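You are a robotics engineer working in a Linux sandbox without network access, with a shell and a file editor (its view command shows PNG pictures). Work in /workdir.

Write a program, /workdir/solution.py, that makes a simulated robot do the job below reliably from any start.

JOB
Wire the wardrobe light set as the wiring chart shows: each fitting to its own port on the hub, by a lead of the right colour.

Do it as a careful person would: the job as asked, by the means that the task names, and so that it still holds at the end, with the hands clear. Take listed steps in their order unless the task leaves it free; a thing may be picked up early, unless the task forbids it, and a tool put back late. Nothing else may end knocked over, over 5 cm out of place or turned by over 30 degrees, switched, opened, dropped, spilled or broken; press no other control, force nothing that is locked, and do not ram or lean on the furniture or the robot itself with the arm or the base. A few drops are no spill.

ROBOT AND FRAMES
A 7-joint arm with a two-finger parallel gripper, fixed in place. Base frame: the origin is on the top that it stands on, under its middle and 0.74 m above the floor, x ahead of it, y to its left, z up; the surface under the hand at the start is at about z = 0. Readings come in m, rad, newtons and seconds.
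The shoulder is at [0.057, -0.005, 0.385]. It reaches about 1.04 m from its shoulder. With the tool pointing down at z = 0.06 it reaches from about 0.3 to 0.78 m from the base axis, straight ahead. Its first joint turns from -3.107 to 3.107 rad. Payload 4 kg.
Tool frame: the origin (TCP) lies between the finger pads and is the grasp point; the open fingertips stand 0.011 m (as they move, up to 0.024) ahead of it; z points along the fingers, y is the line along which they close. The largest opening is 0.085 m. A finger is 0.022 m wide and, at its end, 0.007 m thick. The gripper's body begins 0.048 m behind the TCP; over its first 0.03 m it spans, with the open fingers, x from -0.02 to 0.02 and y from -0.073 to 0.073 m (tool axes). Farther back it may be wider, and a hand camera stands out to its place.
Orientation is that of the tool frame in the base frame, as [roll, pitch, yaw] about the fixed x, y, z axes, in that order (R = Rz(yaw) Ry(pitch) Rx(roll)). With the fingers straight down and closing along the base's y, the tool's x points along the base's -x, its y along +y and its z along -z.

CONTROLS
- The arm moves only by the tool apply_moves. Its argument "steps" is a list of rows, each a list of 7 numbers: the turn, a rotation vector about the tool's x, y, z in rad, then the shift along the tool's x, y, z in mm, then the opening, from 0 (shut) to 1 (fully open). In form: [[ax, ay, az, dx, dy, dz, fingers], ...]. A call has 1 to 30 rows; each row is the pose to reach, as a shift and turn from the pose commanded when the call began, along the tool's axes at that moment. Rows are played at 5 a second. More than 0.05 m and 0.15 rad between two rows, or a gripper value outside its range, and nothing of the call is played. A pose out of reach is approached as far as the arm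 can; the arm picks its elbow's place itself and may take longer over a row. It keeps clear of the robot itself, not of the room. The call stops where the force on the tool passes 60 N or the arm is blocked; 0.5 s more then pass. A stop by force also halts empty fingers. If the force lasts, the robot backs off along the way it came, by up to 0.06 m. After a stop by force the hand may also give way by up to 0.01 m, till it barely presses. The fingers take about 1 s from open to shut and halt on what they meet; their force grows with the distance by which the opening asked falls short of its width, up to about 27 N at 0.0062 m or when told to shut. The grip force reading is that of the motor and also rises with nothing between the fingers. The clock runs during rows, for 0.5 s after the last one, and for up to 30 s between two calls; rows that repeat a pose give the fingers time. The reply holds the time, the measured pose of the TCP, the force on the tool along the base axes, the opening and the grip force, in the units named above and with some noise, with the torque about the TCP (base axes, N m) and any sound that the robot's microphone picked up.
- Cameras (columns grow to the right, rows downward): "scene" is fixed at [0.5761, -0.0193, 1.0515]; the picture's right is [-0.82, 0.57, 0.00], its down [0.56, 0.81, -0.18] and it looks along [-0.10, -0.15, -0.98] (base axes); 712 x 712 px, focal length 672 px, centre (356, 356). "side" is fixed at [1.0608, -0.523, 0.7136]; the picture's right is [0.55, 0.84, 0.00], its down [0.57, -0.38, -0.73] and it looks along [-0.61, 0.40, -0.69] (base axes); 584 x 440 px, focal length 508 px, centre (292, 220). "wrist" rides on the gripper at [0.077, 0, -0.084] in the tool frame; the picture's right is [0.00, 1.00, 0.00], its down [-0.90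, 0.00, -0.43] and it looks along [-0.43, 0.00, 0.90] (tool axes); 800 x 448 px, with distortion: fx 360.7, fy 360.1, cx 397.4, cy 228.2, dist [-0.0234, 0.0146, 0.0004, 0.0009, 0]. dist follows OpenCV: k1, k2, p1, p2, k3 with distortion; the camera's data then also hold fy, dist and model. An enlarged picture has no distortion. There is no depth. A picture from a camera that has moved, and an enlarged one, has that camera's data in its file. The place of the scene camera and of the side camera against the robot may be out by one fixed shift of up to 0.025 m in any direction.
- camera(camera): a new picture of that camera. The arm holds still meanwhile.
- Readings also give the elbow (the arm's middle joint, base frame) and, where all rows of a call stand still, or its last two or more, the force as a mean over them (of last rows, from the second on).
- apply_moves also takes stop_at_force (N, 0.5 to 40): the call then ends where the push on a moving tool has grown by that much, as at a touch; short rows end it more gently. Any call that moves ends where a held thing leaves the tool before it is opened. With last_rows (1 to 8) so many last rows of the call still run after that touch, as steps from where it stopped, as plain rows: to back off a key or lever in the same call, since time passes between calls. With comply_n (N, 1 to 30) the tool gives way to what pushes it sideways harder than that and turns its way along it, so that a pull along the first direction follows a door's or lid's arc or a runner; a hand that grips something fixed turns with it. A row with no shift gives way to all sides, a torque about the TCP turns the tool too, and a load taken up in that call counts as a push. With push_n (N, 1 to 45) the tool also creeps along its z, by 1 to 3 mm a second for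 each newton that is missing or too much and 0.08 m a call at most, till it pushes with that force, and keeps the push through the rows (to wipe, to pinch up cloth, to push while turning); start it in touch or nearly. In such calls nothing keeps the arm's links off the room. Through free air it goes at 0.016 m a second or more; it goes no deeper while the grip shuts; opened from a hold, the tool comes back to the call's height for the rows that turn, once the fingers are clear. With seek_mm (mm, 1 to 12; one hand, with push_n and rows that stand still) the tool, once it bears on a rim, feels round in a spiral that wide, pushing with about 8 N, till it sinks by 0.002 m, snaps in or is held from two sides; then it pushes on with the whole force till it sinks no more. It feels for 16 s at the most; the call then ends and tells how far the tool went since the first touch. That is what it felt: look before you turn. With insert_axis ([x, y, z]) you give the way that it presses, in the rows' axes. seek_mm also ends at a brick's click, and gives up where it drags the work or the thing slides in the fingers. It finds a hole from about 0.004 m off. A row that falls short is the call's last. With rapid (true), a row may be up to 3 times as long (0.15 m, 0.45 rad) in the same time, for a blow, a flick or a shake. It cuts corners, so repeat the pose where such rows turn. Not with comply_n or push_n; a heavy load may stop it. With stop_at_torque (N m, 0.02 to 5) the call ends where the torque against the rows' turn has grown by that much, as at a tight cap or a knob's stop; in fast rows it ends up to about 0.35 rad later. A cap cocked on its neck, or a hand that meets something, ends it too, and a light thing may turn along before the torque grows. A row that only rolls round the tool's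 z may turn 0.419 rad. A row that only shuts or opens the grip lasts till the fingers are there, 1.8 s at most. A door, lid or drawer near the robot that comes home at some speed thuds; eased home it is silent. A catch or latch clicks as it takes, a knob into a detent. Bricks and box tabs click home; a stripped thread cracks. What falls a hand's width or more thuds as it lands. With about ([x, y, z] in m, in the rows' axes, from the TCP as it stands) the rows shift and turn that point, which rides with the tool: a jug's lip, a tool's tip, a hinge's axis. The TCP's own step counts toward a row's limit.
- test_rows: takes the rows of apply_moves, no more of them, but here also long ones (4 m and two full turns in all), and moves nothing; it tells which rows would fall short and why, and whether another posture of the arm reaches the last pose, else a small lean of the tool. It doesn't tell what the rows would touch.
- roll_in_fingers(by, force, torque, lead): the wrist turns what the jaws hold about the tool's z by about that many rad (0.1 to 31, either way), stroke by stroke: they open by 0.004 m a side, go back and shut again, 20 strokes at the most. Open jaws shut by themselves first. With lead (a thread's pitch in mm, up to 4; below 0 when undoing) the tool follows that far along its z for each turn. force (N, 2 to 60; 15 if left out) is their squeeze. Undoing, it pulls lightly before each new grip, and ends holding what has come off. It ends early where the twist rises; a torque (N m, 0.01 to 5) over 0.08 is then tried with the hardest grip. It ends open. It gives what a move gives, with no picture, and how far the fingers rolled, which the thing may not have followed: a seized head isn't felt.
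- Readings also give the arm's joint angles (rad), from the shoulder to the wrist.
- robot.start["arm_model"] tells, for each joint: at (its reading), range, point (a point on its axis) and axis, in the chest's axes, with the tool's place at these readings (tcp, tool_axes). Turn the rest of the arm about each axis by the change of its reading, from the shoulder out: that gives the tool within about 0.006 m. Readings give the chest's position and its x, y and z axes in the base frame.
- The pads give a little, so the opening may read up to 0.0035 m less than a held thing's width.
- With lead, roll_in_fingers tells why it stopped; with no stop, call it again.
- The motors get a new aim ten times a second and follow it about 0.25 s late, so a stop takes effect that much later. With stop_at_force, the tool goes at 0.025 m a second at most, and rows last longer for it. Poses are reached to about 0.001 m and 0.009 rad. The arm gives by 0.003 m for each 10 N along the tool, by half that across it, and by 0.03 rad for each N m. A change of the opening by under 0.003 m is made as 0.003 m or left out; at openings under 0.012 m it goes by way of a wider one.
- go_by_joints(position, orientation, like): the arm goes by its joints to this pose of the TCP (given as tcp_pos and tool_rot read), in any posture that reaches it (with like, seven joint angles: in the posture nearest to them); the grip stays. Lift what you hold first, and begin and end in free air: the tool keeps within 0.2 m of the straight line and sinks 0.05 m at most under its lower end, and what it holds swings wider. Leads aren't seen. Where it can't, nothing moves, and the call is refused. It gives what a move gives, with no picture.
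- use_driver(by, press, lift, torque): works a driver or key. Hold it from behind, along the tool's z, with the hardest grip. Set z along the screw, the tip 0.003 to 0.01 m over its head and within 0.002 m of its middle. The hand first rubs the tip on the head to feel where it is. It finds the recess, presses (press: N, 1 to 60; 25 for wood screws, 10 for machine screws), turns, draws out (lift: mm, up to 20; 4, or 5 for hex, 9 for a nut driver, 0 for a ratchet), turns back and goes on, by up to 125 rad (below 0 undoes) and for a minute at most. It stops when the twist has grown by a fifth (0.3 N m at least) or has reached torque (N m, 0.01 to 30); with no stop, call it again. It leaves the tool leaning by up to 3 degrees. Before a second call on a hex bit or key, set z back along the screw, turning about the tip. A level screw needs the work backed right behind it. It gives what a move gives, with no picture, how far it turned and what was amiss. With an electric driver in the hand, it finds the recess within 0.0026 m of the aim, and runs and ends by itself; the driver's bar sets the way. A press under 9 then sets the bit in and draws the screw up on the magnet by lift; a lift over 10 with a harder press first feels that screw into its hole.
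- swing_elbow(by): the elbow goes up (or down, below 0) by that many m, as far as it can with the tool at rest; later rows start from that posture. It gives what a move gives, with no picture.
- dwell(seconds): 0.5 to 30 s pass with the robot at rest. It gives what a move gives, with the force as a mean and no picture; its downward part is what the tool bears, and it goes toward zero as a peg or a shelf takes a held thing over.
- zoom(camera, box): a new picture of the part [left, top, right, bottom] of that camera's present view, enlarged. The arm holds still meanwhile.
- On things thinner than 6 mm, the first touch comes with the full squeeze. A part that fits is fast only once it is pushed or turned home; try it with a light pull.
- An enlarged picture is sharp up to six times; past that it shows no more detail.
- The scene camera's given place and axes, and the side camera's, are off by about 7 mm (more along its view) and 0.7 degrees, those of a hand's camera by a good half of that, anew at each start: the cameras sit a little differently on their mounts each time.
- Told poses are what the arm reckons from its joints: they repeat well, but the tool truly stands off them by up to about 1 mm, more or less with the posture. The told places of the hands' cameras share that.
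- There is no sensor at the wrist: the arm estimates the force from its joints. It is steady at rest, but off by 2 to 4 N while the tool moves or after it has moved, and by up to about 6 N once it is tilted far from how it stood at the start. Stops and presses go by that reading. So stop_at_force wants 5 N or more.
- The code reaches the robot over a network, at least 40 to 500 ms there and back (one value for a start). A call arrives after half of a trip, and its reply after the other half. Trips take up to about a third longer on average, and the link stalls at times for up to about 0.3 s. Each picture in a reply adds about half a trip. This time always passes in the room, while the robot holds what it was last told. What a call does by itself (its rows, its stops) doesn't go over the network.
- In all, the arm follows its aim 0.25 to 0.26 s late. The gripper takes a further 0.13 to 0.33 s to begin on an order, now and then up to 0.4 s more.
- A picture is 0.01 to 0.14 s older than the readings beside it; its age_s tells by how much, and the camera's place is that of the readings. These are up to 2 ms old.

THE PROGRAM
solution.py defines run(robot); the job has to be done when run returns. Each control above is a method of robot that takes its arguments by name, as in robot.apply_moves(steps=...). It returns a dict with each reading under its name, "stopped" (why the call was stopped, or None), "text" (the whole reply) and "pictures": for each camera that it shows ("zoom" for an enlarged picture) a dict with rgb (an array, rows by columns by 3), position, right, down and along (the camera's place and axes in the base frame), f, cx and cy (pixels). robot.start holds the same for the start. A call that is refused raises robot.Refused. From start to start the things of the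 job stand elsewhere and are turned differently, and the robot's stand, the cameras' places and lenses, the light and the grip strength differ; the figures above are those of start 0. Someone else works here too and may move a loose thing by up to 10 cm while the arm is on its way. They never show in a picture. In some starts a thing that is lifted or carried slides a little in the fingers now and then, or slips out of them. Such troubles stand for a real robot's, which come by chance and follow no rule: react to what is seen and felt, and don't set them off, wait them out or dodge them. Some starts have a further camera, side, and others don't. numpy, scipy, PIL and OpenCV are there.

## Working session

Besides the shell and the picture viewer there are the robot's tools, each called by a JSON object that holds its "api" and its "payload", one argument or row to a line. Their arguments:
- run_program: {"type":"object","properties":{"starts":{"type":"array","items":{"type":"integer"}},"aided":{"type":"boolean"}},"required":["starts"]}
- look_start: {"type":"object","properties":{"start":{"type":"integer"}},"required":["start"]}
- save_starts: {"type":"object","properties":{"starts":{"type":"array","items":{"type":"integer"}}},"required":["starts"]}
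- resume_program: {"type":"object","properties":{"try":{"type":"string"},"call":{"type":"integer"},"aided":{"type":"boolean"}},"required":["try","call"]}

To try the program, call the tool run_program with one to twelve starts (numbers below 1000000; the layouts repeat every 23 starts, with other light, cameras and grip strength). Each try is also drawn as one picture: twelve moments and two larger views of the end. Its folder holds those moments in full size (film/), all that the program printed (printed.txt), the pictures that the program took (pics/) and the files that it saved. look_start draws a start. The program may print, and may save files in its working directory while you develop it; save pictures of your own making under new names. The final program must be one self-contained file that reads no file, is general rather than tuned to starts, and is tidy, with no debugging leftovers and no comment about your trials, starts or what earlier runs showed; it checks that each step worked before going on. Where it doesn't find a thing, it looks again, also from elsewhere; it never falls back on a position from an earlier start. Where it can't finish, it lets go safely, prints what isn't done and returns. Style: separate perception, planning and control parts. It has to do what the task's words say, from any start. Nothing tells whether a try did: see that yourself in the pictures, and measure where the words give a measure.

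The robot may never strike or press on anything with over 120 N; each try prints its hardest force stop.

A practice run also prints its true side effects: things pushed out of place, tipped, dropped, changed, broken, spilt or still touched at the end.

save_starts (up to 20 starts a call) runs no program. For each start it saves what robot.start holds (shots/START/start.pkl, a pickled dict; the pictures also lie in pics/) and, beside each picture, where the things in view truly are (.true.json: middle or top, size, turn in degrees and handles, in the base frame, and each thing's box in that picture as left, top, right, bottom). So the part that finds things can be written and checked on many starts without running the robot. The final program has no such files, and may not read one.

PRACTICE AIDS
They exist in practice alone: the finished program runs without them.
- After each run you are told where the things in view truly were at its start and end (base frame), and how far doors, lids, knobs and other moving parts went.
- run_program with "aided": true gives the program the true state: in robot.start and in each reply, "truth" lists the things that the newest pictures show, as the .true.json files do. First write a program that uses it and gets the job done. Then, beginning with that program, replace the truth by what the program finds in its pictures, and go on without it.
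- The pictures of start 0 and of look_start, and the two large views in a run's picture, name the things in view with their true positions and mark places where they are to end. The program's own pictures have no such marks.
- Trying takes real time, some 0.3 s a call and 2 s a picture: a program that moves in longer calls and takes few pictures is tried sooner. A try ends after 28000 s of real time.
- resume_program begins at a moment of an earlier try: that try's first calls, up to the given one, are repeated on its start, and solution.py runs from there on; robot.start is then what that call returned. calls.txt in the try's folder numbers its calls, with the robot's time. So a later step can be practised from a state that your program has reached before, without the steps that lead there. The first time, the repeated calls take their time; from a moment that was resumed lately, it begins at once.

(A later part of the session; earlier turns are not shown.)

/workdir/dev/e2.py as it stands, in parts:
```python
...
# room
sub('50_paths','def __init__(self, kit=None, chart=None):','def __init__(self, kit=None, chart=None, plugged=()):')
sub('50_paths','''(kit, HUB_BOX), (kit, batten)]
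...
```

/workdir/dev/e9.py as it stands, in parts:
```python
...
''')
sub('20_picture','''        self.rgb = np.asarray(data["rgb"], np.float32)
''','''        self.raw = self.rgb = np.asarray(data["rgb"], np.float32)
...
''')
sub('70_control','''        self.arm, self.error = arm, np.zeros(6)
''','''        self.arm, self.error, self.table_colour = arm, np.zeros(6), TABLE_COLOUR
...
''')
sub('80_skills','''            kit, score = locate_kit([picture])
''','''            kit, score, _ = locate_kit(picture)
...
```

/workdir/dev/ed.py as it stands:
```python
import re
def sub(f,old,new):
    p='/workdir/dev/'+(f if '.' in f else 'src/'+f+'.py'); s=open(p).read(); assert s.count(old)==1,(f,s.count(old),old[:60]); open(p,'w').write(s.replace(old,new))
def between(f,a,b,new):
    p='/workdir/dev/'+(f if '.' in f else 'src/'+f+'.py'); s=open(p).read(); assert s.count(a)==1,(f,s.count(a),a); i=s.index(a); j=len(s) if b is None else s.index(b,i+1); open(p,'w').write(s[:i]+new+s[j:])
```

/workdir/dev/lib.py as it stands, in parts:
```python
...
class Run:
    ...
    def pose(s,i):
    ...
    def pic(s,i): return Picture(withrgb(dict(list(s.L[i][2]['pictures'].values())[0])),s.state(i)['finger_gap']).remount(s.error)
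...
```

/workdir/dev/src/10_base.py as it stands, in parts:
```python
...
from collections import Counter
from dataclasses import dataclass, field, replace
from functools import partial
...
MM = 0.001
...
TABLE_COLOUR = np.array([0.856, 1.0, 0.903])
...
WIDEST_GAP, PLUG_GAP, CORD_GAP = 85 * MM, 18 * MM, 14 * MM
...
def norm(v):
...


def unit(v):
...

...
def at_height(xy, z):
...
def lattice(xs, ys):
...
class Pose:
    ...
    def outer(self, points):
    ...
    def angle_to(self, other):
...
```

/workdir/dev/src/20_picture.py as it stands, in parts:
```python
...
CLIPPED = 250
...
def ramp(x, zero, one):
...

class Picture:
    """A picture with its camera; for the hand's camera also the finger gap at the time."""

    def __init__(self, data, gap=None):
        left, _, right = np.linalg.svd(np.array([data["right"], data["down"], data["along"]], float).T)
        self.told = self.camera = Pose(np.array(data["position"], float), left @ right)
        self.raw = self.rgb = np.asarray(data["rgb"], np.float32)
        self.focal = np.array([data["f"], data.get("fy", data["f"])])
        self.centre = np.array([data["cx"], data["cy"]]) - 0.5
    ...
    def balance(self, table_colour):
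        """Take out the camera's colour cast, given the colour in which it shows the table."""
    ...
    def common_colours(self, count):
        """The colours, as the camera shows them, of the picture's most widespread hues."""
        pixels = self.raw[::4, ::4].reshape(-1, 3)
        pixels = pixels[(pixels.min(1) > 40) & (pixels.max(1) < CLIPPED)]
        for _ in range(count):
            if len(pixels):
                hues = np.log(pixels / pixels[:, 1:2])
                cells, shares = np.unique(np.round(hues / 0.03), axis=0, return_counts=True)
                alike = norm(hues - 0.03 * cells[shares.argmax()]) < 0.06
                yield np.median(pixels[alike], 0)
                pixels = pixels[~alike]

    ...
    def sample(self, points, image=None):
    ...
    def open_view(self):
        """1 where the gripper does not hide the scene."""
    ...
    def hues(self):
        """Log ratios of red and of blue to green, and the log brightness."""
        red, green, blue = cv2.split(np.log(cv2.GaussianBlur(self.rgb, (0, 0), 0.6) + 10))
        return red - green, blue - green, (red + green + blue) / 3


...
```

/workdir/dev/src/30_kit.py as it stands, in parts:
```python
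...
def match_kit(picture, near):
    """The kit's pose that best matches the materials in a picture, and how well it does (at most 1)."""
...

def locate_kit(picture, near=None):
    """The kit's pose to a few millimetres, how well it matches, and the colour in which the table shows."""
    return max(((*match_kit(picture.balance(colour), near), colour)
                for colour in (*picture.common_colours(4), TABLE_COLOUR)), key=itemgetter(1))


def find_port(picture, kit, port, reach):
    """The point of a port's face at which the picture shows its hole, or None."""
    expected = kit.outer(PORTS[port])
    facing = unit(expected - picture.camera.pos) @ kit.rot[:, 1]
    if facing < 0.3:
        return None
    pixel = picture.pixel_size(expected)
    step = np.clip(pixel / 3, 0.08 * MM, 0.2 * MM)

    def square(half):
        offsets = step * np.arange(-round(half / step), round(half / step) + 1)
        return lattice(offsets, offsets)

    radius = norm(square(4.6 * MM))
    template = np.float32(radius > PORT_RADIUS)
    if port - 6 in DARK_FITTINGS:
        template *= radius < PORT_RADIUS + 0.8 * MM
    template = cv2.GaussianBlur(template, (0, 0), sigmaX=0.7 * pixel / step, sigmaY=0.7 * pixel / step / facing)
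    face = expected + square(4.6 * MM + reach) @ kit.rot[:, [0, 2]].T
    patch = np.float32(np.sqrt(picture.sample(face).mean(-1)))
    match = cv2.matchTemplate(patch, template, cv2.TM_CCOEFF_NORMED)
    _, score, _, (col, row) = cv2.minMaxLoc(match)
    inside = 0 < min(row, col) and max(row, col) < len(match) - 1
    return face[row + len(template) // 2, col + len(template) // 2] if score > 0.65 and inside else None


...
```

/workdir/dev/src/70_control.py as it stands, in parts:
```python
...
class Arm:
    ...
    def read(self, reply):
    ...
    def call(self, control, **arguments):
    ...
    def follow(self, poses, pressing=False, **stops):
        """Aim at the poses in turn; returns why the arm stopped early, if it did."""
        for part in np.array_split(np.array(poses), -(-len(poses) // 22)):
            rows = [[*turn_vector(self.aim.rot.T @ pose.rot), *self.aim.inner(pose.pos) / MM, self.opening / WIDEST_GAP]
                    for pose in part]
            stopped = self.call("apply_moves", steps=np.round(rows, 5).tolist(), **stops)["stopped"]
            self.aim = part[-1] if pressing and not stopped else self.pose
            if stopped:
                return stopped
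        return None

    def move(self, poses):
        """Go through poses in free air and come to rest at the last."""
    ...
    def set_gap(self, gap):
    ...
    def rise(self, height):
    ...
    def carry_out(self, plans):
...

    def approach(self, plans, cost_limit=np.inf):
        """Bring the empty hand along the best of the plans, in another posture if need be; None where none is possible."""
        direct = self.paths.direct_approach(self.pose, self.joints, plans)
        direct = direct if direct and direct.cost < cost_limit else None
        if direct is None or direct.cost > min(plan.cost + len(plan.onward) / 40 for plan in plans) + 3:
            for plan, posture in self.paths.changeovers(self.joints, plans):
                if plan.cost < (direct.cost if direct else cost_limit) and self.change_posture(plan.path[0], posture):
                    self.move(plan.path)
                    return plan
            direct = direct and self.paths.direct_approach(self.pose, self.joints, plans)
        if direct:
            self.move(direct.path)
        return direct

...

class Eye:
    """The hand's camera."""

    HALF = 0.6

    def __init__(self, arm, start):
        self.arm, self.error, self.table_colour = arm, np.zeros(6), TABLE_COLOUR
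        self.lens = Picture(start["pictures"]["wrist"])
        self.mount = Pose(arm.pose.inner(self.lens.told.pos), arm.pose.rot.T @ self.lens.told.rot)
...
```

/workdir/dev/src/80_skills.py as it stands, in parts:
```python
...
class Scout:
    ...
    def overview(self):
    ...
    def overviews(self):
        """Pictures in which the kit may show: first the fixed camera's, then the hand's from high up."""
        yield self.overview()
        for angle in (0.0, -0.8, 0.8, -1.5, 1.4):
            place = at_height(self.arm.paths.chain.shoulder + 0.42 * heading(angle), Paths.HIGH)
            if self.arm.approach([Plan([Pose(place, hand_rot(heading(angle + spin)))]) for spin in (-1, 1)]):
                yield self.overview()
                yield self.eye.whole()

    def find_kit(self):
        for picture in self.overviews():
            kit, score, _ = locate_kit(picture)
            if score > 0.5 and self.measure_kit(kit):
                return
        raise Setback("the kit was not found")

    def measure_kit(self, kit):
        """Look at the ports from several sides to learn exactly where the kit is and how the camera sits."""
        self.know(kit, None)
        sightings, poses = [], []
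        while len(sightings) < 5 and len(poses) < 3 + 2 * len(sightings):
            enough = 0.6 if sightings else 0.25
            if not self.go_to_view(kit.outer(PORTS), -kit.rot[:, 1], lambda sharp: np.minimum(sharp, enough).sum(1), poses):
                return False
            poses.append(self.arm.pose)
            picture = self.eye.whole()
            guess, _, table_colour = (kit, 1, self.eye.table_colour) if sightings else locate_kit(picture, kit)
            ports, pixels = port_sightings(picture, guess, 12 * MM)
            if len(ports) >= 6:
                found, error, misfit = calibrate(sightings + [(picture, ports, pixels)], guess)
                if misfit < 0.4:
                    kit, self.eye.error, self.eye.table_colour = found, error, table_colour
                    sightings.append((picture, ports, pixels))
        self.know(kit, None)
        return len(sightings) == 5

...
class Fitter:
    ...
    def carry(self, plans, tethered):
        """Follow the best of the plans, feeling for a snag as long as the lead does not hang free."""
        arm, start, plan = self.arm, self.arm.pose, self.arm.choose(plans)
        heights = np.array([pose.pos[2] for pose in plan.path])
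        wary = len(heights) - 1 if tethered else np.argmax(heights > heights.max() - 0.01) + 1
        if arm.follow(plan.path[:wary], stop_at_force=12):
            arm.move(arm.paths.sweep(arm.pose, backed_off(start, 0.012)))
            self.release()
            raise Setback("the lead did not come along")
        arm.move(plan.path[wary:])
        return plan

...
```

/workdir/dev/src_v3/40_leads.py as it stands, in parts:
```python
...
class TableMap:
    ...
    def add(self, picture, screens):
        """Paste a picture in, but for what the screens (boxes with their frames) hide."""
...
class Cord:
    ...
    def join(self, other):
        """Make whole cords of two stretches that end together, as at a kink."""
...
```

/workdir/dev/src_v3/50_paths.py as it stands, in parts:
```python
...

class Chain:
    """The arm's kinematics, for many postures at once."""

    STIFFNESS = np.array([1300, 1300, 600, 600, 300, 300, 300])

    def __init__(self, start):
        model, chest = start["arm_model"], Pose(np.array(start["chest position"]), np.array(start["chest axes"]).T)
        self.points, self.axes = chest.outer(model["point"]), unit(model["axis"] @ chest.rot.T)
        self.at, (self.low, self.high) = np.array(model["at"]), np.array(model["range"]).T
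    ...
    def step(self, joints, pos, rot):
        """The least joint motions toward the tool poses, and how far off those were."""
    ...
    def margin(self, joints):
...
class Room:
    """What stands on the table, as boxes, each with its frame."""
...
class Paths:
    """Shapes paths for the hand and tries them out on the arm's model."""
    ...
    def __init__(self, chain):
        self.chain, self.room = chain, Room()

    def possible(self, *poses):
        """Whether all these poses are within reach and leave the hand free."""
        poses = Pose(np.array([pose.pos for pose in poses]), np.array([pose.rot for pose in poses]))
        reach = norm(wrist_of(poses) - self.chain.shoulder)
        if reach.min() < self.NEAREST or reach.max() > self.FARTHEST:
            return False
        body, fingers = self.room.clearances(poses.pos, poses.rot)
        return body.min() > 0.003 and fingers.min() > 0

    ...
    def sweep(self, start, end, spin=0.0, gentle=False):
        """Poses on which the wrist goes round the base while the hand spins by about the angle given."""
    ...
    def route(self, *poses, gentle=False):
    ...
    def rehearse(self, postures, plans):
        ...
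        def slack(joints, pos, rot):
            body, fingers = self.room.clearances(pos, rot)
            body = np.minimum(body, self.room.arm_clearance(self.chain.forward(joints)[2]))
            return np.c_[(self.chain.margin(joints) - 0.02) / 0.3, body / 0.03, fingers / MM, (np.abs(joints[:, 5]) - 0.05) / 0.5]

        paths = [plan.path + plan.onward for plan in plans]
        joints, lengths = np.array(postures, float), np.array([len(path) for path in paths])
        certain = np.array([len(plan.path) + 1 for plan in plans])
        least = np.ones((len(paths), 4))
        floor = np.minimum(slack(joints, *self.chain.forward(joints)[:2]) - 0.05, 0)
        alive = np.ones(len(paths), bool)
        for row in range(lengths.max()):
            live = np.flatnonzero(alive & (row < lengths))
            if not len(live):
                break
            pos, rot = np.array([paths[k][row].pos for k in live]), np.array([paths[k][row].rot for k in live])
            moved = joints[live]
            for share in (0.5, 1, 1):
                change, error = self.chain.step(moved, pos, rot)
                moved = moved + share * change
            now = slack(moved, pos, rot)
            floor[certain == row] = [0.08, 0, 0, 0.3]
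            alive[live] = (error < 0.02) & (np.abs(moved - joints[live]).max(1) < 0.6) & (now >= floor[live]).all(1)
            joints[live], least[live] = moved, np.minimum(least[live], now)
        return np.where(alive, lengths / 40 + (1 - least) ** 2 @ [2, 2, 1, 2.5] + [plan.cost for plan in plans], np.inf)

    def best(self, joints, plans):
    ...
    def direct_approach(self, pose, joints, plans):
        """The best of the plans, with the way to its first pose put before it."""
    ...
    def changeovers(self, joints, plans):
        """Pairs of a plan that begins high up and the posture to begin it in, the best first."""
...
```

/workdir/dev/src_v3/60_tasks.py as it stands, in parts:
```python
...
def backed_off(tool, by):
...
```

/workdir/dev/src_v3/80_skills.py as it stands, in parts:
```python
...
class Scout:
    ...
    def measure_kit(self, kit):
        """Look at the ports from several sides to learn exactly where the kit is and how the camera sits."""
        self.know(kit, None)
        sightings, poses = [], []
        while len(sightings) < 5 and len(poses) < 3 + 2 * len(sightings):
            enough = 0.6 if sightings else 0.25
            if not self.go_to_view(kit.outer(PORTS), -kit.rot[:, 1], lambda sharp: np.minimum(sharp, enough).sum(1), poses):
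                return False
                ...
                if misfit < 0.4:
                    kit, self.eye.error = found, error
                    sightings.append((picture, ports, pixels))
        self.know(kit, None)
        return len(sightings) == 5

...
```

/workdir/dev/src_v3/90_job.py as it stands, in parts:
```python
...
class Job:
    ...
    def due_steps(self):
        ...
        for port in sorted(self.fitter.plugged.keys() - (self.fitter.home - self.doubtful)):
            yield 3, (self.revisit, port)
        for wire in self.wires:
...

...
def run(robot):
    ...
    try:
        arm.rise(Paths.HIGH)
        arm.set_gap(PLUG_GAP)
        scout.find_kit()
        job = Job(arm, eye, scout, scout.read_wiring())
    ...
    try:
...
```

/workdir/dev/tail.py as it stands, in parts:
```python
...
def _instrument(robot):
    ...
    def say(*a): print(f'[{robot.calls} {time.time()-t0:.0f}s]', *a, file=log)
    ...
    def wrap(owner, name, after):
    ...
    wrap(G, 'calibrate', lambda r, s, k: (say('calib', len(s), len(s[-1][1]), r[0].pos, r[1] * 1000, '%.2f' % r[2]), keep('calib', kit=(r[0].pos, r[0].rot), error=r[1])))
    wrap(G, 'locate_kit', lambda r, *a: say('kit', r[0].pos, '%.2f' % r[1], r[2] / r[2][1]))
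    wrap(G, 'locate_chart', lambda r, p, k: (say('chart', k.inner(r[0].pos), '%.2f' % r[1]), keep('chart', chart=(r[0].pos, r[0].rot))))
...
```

View /workdir/view/m.png

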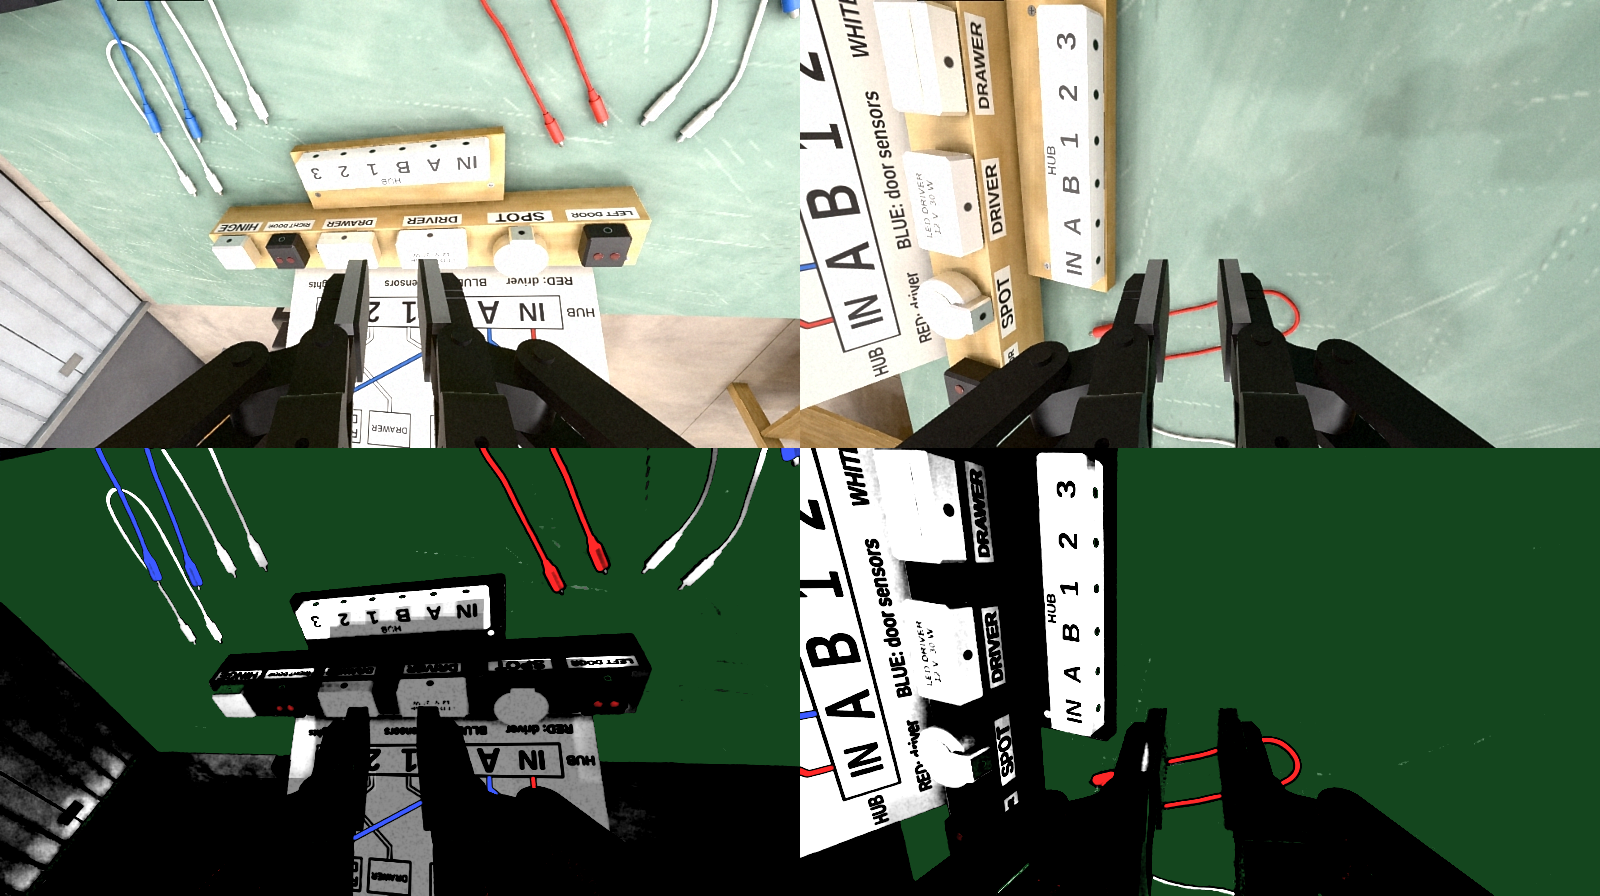

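```bash
cd /workdir/dev; cat > e10.py <<'E'
from ed import *
sub('20_picture','''        """Log ratios of red and of blue to green, and the log brightness."""
        red, green, blue = cv2.split(np.log(cv2.GaussianBlur(self.rgb, (0, 0), 0.6) + 10))
        return red - green, blue - green, (red + green + blue) / 3
''','''        """Log ratios of red and of blue to green, and the log brightness, raised where the picture clips."""
        red, green, blue = cv2.split(np.log(cv2.GaussianBlur(self.rgb, (0, 0), 0.6) + 10))
        glare = ramp(self.raw.min(-1), CLIPPED - 15, CLIPPED)
        return red - green, blue - green, (red + green + blue) / 3 + 0.15 * glare
''')
between('30_kit','def locate_kit(','def find_port(','''def locate_kit(picture, near=None):
    """The kit's pose to a few millimetres and how well it matches, whichever common colour is the table's."""
    return max((match_kit(picture.balance(colour), near) for colour in (*picture.common_colours(4), TABLE_COLOUR)),
               key=itemgetter(1))


def shown_table_colour(pictures, kit):
    """The colour in which one camera's pictures show the table before the kit."""
    places = kit.outer(at_height(lattice(np.linspace(-0.25, 0.25, 40), np.linspace(-0.12, -0.01, 12)), 0))
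    colours = np.array([picture.sample(places, picture.raw * picture.open_view()[..., None]) for picture in pictures])
    colours = well_exposed(colours)
    return np.median(colours / colours[:, 1:2], 0) if len(colours) else TABLE_COLOUR


''')
sub('20_picture','''        pixels = self.raw[::4, ::4].reshape(-1, 3)
        pixels = pixels[(pixels.min(1) > 40) & (pixels.max(1) < CLIPPED)]
''','''        pixels = well_exposed(self.raw[::4, ::4])
''')
sub('20_picture','''class Picture:''','''def well_exposed(pixels):
    return pixels[(pixels.min(-1) > 40) & (pixels.max(-1) < CLIPPED)]


class Picture:''')
sub('80_skills','kit, score, _ = locate_kit(picture)','kit, score = locate_kit(picture)')
sub('80_skills','guess, _, table_colour = (kit, 1, self.eye.table_colour) if sightings else locate_kit(picture, kit)','guess = kit if sightings else locate_kit(picture, kit)[0]')
sub('80_skills','''                    kit, self.eye.error, self.eye.table_colour = found, error, table_colour
                    sightings.append((picture, ports, pixels))
''','''                    kit, self.eye.error = found, error
                    sightings.append((picture, ports, pixels))
                    self.eye.table_colour = shown_table_colour([picture for picture, _, _ in sightings], kit)
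''')
sub('80_skills','''        yield self.overview()
        for angle in''','''        with suppress(Setback):
            self.arm.rise(Paths.HIGH)
        self.arm.set_gap(PLUG_GAP)
        yield self.overview()
        for angle in''')
sub('90_job','''        arm.rise(Paths.HIGH)
        arm.set_gap(PLUG_GAP)
''','')
sub('10_base','from dataclasses import','from contextlib import suppress\nfrom dataclasses import')

# blocked postures
sub('50_paths','self.chain, self.room = chain, Room()','self.chain, self.room, self.shunned = chain, Room(), np.zeros((0, 7))')
sub('50_paths','''    def possible(self, *poses):''','''    def shun(self, joints, pose):
        """Keep later paths away from where the arm was held up on its way from a posture to a pose."""
        change, _ = self.chain.step(joints[None], pose.pos, pose.rot)
        self.shunned = np.vstack([self.shunned, joints + 0.15 * unit(change)])

    def possible(self, *poses):''')
sub('50_paths','''            return np.c_[(self.chain.margin(joints) - 0.02) / 0.3, body / 0.03, fingers / MM, (np.abs(joints[:, 5]) - 0.05) / 0.5]
''','''            wrist_bend, apart = np.abs(joints[:, 5]), norm(joints[:, None] - self.shunned).min(1, initial=1)
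            return np.c_[(self.chain.margin(joints) - 0.02) / 0.3, body / 0.03, fingers / MM,
                         (wrist_bend - 0.05) / 0.5, (apart - 0.2) / 0.2]
''')
sub('50_paths','least = np.ones((len(paths), 4))','least = np.ones((len(paths), 5))')
sub('50_paths','= [0.08, 0, 0, 0.3]','= [0.08, 0, 0, 0.3, 0]')
sub('50_paths','''        return np.where(alive, lengths / 40 + (1 - least) ** 2 @ [2, 2, 1, 2.5] + [plan.cost for plan in plans], np.inf)
''','''        costs = lengths / 40 + (1 - least) ** 2 @ [2, 2, 1, 2.5, 2] + [plan.cost for plan in plans]
        return np.where(alive, costs, np.inf)
''')
sub('50_paths','''class Chain:''','''def split_at(path, pose):
    """The parts of a path before and beyond the pose on it that is nearest to a pose."""
    nearest = np.argmin([norm(other.pos - pose.pos) + 0.2 * other.angle_to(pose) for other in path])
    return path[:nearest], path[nearest + 1:] or path[-1:]


class Chain:''')
sub('70_control','''            if stopped:
                return stopped
''','''            if stopped:
                if "blocked" in stopped and not pressing:
                    self.paths.shun(self.joints, split_at(list(part), self.pose)[1][0])
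                return stopped
''')
between('70_control','    def approach(self','class Eye','''    def approach(self, plans):
        """Bring the empty hand along the best of the plans, planning anew if it is held up.

        Returns the plan, or None where none is possible.
        """
        for _ in range(3):
            with suppress(Setback):
                return self.approach_once(plans)
        return self.approach_once(plans)

    def approach_once(self, plans):
        direct = self.paths.direct_approach(self.pose, self.joints, plans)
        if direct is None or direct.cost > min(plan.cost + len(plan.onward) / 40 for plan in plans) + 3:
            for plan, posture in self.paths.changeovers(self.joints, plans):
                if (direct is None or plan.cost < direct.cost) and self.change_posture(plan.path[0], posture):
                    return self.carry_out([plan])
            direct = direct and self.paths.direct_approach(self.pose, self.joints, plans)
        if direct:
            self.move(direct.path)
        return direct

    def change_posture(self, pose, posture):
        """From high up, go by the joints to a pose; False where the robot finds no way there."""
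        try:
            self.rise(self.paths.HIGH - 0.01)
        except Setback:
            if self.pose.pos[2] < 0.2:
                raise
        try:
            self.call("go_by_joints", position=pose.pos.tolist(), like=posture.tolist(),
                      orientation=Rotation.from_matrix(pose.rot).as_euler("xyz").tolist())
        except Setback:
            return False
        self.aim = self.pose
        return True


''')
sub('80_skills','''            arm.move(arm.paths.sweep(arm.pose, backed_off(start, 0.012)))
''','''            way_back = split_at(plan.path[:wary], arm.pose)[0][::-1]
            arm.move(arm.paths.route(arm.pose, *way_back, backed_off(start, 0.012)))
''')
sub('90_job','yield 3, (self.revisit, port)','yield 5, (self.revisit, port)')
sub('tail.py',"say('kit', r[0].pos, '%.2f' % r[1], r[2] / r[2][1]))","say('kit', r[0].pos, '%.2f' % r[1]))\n    wrap(G, 'shown_table_colour', lambda r, *a: say('colour', r))\n    wrap(Arm, 'approach_once', lambda r, *a: None)")
E
python e10.py; cat > t_kit3.py <<'E'
from lib import *
import os
for name in sorted(n for n in os.listdir('/workdir/runs') if n[:3] in('020',)):
    R=Run(name); js=[j for j in range(1,len(R.L)) if 'wrist' in R.L[j][2]['pictures']][:5]; o=name
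    for g in ([1,1,1],[1.42,1,.83],[.72,1,1.2]):
        ps=[R.pic(j) for j in js]
        for p in ps: p.raw=np.float32(np.minimum(p.raw*g,255))
        k,sc=locate_kit(ps[0],R.kit)
        o+=' | %.2f %.0fmm %s'%(sc,1000*norm(k.pos-R.kit.pos),(shown_table_colour(ps,R.kit)/g)[::2])
    print(o)
E
python t_kit3.py
```

```text
020_start1002 | 0.93 2mm [0.85  0.988] | 0.92 2mm [0.85  0.987] | 0.93 2mm [0.85  0.987]
020_start1004 | 0.69 6mm [0.866 0.888] | 0.69 6mm [0.866 0.888] | 0.68 6mm [0.865 0.888]
020_start1020 | 0.89 4mm [0.904 0.863] | 0.85 4mm [0.903 0.863] | 0.89 4mm [0.903 0.863]
020_start1027 | 0.82 7mm [0.856 0.893] | 0.78 0mm [0.855 0.893] | 0.82 7mm [0.856 0.893]
020_start1028 | 0.79 4mm [0.853 0.906] | 0.77 15mm [0.852 0.906] | 0.79 5mm [0.852 0.906]
020_start1037 | 0.92 7mm [0.85  0.928] | 0.84 6mm [0.849 0.928] | 0.92 7mm [0.85  0.928]
020_start1038 | 0.71 0mm [0.878 0.896] | 0.70 3mm [0.876 0.896] | 0.71 0mm [0.877 0.896]
020_start1039 | 0.88 4mm [0.905 0.869] | 0.72 6mm [0.905 0.869] | 0.88 4mm [0.905 0.869]
020_start1042 | 0.83 0mm [0.926 0.813] | 0.64 3mm [0.925 0.813] | 0.80 0mm [0.926 0.813]
020_start1046 | 0.71 7mm [0.889 0.912] | 0.40 11mm [0.877 0.905] | 0.33 10mm [0.887 0.91 ]
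020_start1050 | 0.81 7mm [0.863 0.911] | 0.67 2mm [0.862 0.911] | 0.81 7mm [0.862 0.911]
020_start1051 | 0.82 9mm [0.883 0.913] | 0.79 9mm [0.882 0.912] | 0.81 9mm [0.883 0.913]
```

```bash
cd /workdir/dev; awk 'length>120 {print FILENAME":"FNR": "$0}' src/*.py; python - <<'E'
import ast,re,glob
src=''.join(open(f).read() for f in sorted(glob.glob('/workdir/dev/src/*.py')))
t=ast.parse(src); names=set()
for n in ast.walk(t):
    if isinstance(n,(ast.FunctionDef,ast.ClassDef)): names.add(n.name)
    if isinstance(n,ast.Name) and isinstance(n.ctx,ast.Store): names.add(n.id)
    if isinstance(n,ast.Attribute) and isinstance(n.ctx,ast.Store): names.add(n.attr)
    if isinstance(n,ast.alias): names.add(n.asname or n.name)
    if isinstance(n,ast.arg): names.add(n.arg)
print('unused:',[n for n in names if len(re.findall(r'\b'+n+r'\b',src))<2])
for f in ast.walk(t):
    if isinstance(f,ast.FunctionDef):
        st={n.id for n in ast.walk(f) if isinstance(n,ast.Name) and isinstance(n.ctx,ast.Store)}|{a.arg for a in f.args.args}
        ld={n.id for n in ast.walk(f) if isinstance(n,ast.Name) and isinstance(n.ctx,ast.Load)}
        if st-ld-{'_','self'}: print(f.name,st-ld)
E
```

```text
src/30_kit.py:174:         scores = np.array([picture.sample(frame(0, 0, a).outer(lines) + shifts[:, None], sharp).mean(1) for a in angles])
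src/40_leads.py:111:         broad = cv2.morphologyEx(np.uint8(layers[..., WHITE_LAYER] > 0.3), cv2.MORPH_OPEN, np.ones((int(0.03 / pixel),) * 2))
src/40_leads.py:114:         layers[..., WHITE_LAYER] *= 1 - spread(behind([(self.kit, box) for box in (HUB_BOX, BATTEN_BOX, *FITTING_BOXES)], 3 * MM))
src/40_leads.py:116:         self.layers[better], self.quality[better], self.source[better] = layers[better], quality[better], len(self.cameras)
src/40_leads.py:198:         if not self.far_plug and not other.far_plug and norm(self.points[-1] - other.points[-1]) < 0.035 and misfit < 0.07:
src/40_leads.py:212:     return np.float32(np.minimum(2.0 * ridge, 1.1 + 0.3 * ridge) - 0.3 - 0.7 * table.layers[..., TABLE_LAYER] * (1 - near))
src/40_leads.py:273:         cords = {plug: follow_cord(table, gains, plug, [other for other in plugs if other is not plug]) for plug in plugs}
src/40_leads.py:320:         points = centre + along * axis + radius * (np.outer(half * np.cos(angles), near) + np.outer(np.sin(angles), side))
src/40_leads.py:348:     inner, outer = (picture.sample(points[:, None] + (offsets + d)[:, None] * outward[:, None]) for d in (-width, width))
src/40_leads.py:372:             slopes.append(np.array([((plug_outline(*pose_of(x + d), picture.camera.pos, parts)[0] - points) * outward).sum(1)
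src/40_leads.py:392:         centres = centre + lattice(offsets if expected.is_plug else [0], offsets).reshape(-1, 2) @ [axis, np.cross(UP, axis)]
src/40_leads.py:408:         x, share = fit_outline(pictures, expected.colour, pose_of, np.zeros(5), np.array([0.004, 0.004, 0.006, 0.2, 0.3]),
src/40_leads.py:412:     return (piece, clutter(partial(pictures[0].sample, image=layers[0][..., :TABLE_LAYER].max(-1)), piece)) if found else None
src/40_leads.py:423:     across, spread = unit(np.cross(held.centre - tool.inner(picture.camera.pos), [0, 1, 0])), np.array([0.004, 0.001, 0.15])
src/40_leads.py:426:         fits += [fit_outline([picture], held.colour, pose_of, [along, 0, pitch], spread, ["pin"], MM * np.array([1.8, 1.2, 0.7, 0.5]))
src/50_paths.py:99:             self.screens.append((chart or chart_frame(kit), np.array([[-half, 0, -0.16], [half, CHART_LENGTH + 0.01, 0.008]])))
src/50_paths.py:159:         radii = np.sqrt(np.maximum(np.array([self.NEAREST + 0.01, self.FARTHEST - 0.015]) ** 2 - offset[2] ** 2, 0.24 ** 2))
src/50_paths.py:170:             return np.r_[norm(offset), np.arcsin(unit(offset)[2]), bearing(offset), bearing(-turn(-lean) @ pose.rot[:, 0]), lean]
src/50_paths.py:182:         rate = max(norm(np.diff(places, axis=0)).max() / 0.044, norm(turn_vector(rots[1:] @ rots[:-1].swapaxes(1, 2))).max() / 0.135)
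src/50_paths.py:255:         return [(replace(pairs[k][0], cost=costs[k]), postures[k]) for k in np.argsort(costs)[:6] if np.isfinite(costs[k])]
src/60_tasks.py:25:         shown = (np.abs(slopes) < 0.93 * self.lens.centre / self.lens.focal).all(-1) & ~behind_gripper(slopes * [0.7, 1] + [0, 0.03], 0.0)
src/60_tasks.py:32:             novelty = np.minimum(novelty, 0.5 * norm(turn_vector(self.rot @ pose.rot.T)) + 2 * norm(self.pos - pose.pos))
src/60_tasks.py:37:         return [Plan([Pose(self.pos[views[k]], self.rot[views[k]])], cost=5 * (1 - merits[k] / merits.max()), choice=merits[k])
src/60_tasks.py:102:             return [cord.plug.colour for cord in spare if self.lies_in(cord.whole(), [wire]) and not cord.may_be(besides)]
src/60_tasks.py:111:             uses = [(crossed + burying * any(hindering(wire, cord)), wire) for wire in wires if wire.colour == cord.plug.colour]
src/60_tasks.py:112:             clearings = [(crossed + bool(uses) + 0.5 * sum(colour != wire.colour for colour in hindering(wire, cord)), wire)
src/60_tasks.py:142:     return Pose(plug.at(-3 * MM - 9 * MM * max(pitch, 0)) + under * hand_rot(plug.axis)[:, 2] - FINGERTIP * rot[:, 2], rot)
src/60_tasks.py:211:         aside = 0.055 * np.sign((self.paths.chain.shoulder + 0.45 * level(grasp.pos - self.paths.chain.shoulder) - grasp.pos)
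src/60_tasks.py:225:                 plans.append(Plan([backed_off(seat, 0.06), backed_off(seat, 0.03)], onward, 4 * abs(pitch) + 3 * abs(roll), roll))
src/60_tasks.py:266:             plans += [Plan(hoist + laying, onward, cost + 3 * abs(roll), (roll, at_height(touch.pos, 0) - 0.07 * forward))
src/60_tasks.py:276:         facing = self.paths.within_reach(holding_at(held, self.kit.outer([PORTS[port, 0], -0.08, self.OVER_KIT]), self.inward))
src/60_tasks.py:282:             path = rise + self.paths.sweep(lifted, facing, way * np.pi - bent) + self.paths.sweep(facing, over_port) + down
src/60_tasks.py:283:             plans.append(Plan(path, onward, 3 * abs(roll) + 20 * abs(PORTS[port, 0] - PORTS[anchor, 0]) * (way != side), (roll, None)))
src/60_tasks.py:302:             ends = at_height(self.mouth(anchor), 0) + (LEAD_LENGTH - ahead) * chance.uniform(0.55, 0.9, (count, 1)) * forwards
src/60_tasks.py:315:                       + 2 * ramp(room(trail), 0.04, 0.0).mean(0) + ramp(np.abs(self.kit.inner(trail)[..., 0]), 0.3, 0.1).mean(0))
src/60_tasks.py:318:             costs += 8 * (LEAD_LENGTH - ahead - norm(ends - self.mouth(anchor))) + 6 * ramp(dragged, 0.2, 0) * (ahead > hang + 0.03)
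src/60_tasks.py:322:             over, touch, low, end = (self.paths.within_reach(holding_at(held, at_height(place, z), forwards[k])) for place, z in (
src/60_tasks.py:327:                 plans.append(Plan(path if anchor is None else self.leashed(start, path, held, anchor, LEAD_LENGTH - ahead),
src/60_tasks.py:338:         places = self.kit.outer(at_height(lattice(np.linspace(-0.4, 0.4, 9), [-0.02, -0.1, -0.16, -0.24]).reshape(-1, 2), 0))
src/60_tasks.py:348:             grasps = [(3 * abs(pitch) + abs(skew), cord_grasp(self.kit, piece, way * turn(skew * UP) @ piece.axis, pitch))
src/60_tasks.py:355:         """Plans to look closely at a piece, after which one of its count best grasps and carries(grasp, held) can follow."""
src/70_control.py:17:         self.joints, self.force, self.gap = np.array(reply["joint angles"]), np.array(reply["wrist_force"]), reply["finger_gap"]
src/70_control.py:147:         return unit(lens.camera.pos - place)[2] > 0.7 and lens.sample(place, cv2.erode(lens.open_view(), disc(20), borderValue=0)) > 0.99
src/80_skills.py:52:             if not self.go_to_view(kit.outer(PORTS), -kit.rot[:, 1], lambda sharp: np.minimum(sharp, enough).sum(1), poses):
src/80_skills.py:114:         while doubtful and len(poses) < 4 and self.go_to_view(seats[list(doubtful)], UP, lambda sharp: np.minimum(sharp, 1).sum(1), poses):
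src/80_skills.py:117:                 plug = measure_plugged(self.eye.close_up(seats[port], 0.03), self.kit, mouths[port], plugged[port], ["body"])
src/80_skills.py:200:             if self.arm.paths.best(self.arm.joints, [Plan(line(self.arm.pose, seat.shifted(-CATCH * self.inward)))]) is None:
src/80_skills.py:209:         shift, swing = self.arm.paths.chain.give(self.arm.joints, force * self.inward, np.cross(mouth - pose.pos, force * self.inward))
src/80_skills.py:217:         aims = [self.loaded(pose.shifted(offset), mouth, force) for offset, force in zip(offsets, np.linspace(*forces, 16))]
src/80_skills.py:227:         return pose if self.arm.paths.best(self.arm.joints, [Plan(line(self.arm.pose, pose))]) else replace(pose, rot=self.arm.pose.rot)
src/80_skills.py:235:             if arm.follow(line(arm.aim, self.loaded(start.shifted(gone * self.inward + trim), mouth, force), 0.002), pressing=True):
src/80_skills.py:246:         self.held = replace(self.held, centre=self.held.centre + np.clip(short / (self.arm.pose.rot @ ray @ self.inward), -MM, 3 * MM) * ray)
src/80_skills.py:261:                     self.press(self.straightened(plug, mouth) if plug else arm.pose, mouth, (12, 16, 20, 24, 28), 7 * MM)
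src/80_skills.py:269:         """Take a plug that stands out of its seat by the tail and push on its shoulder, where the fingers cannot slide."""
src/90_job.py:67:         self.advance(self.search(areas, [wire.colour], lambda holds: holds.free_end(wire, self.anchor, self.earlier, self.expected)))
src/90_job.py:93:         return cost + 40 * hold.clutter + norm(hold.piece.centre - self.kit.pos) + 2 * self.failures_near(hold) + by_cord
src/90_job.py:174:             parkings = self.carries.parkings(arm.pose, held, self.hold.ahead, self.scene, self.scene.room_without(self.hold.cord), self.anchor)
src/90_job.py:193:         print("\n".join(f"Not done: {wire}." for wire in job.unfinished()) or "Done: every fitting is wired to its port.")
unused: ['ndimage', 'cKDTree', '__str__']
match_kit {'row', '_'}
best_of {'row', '_'}
```

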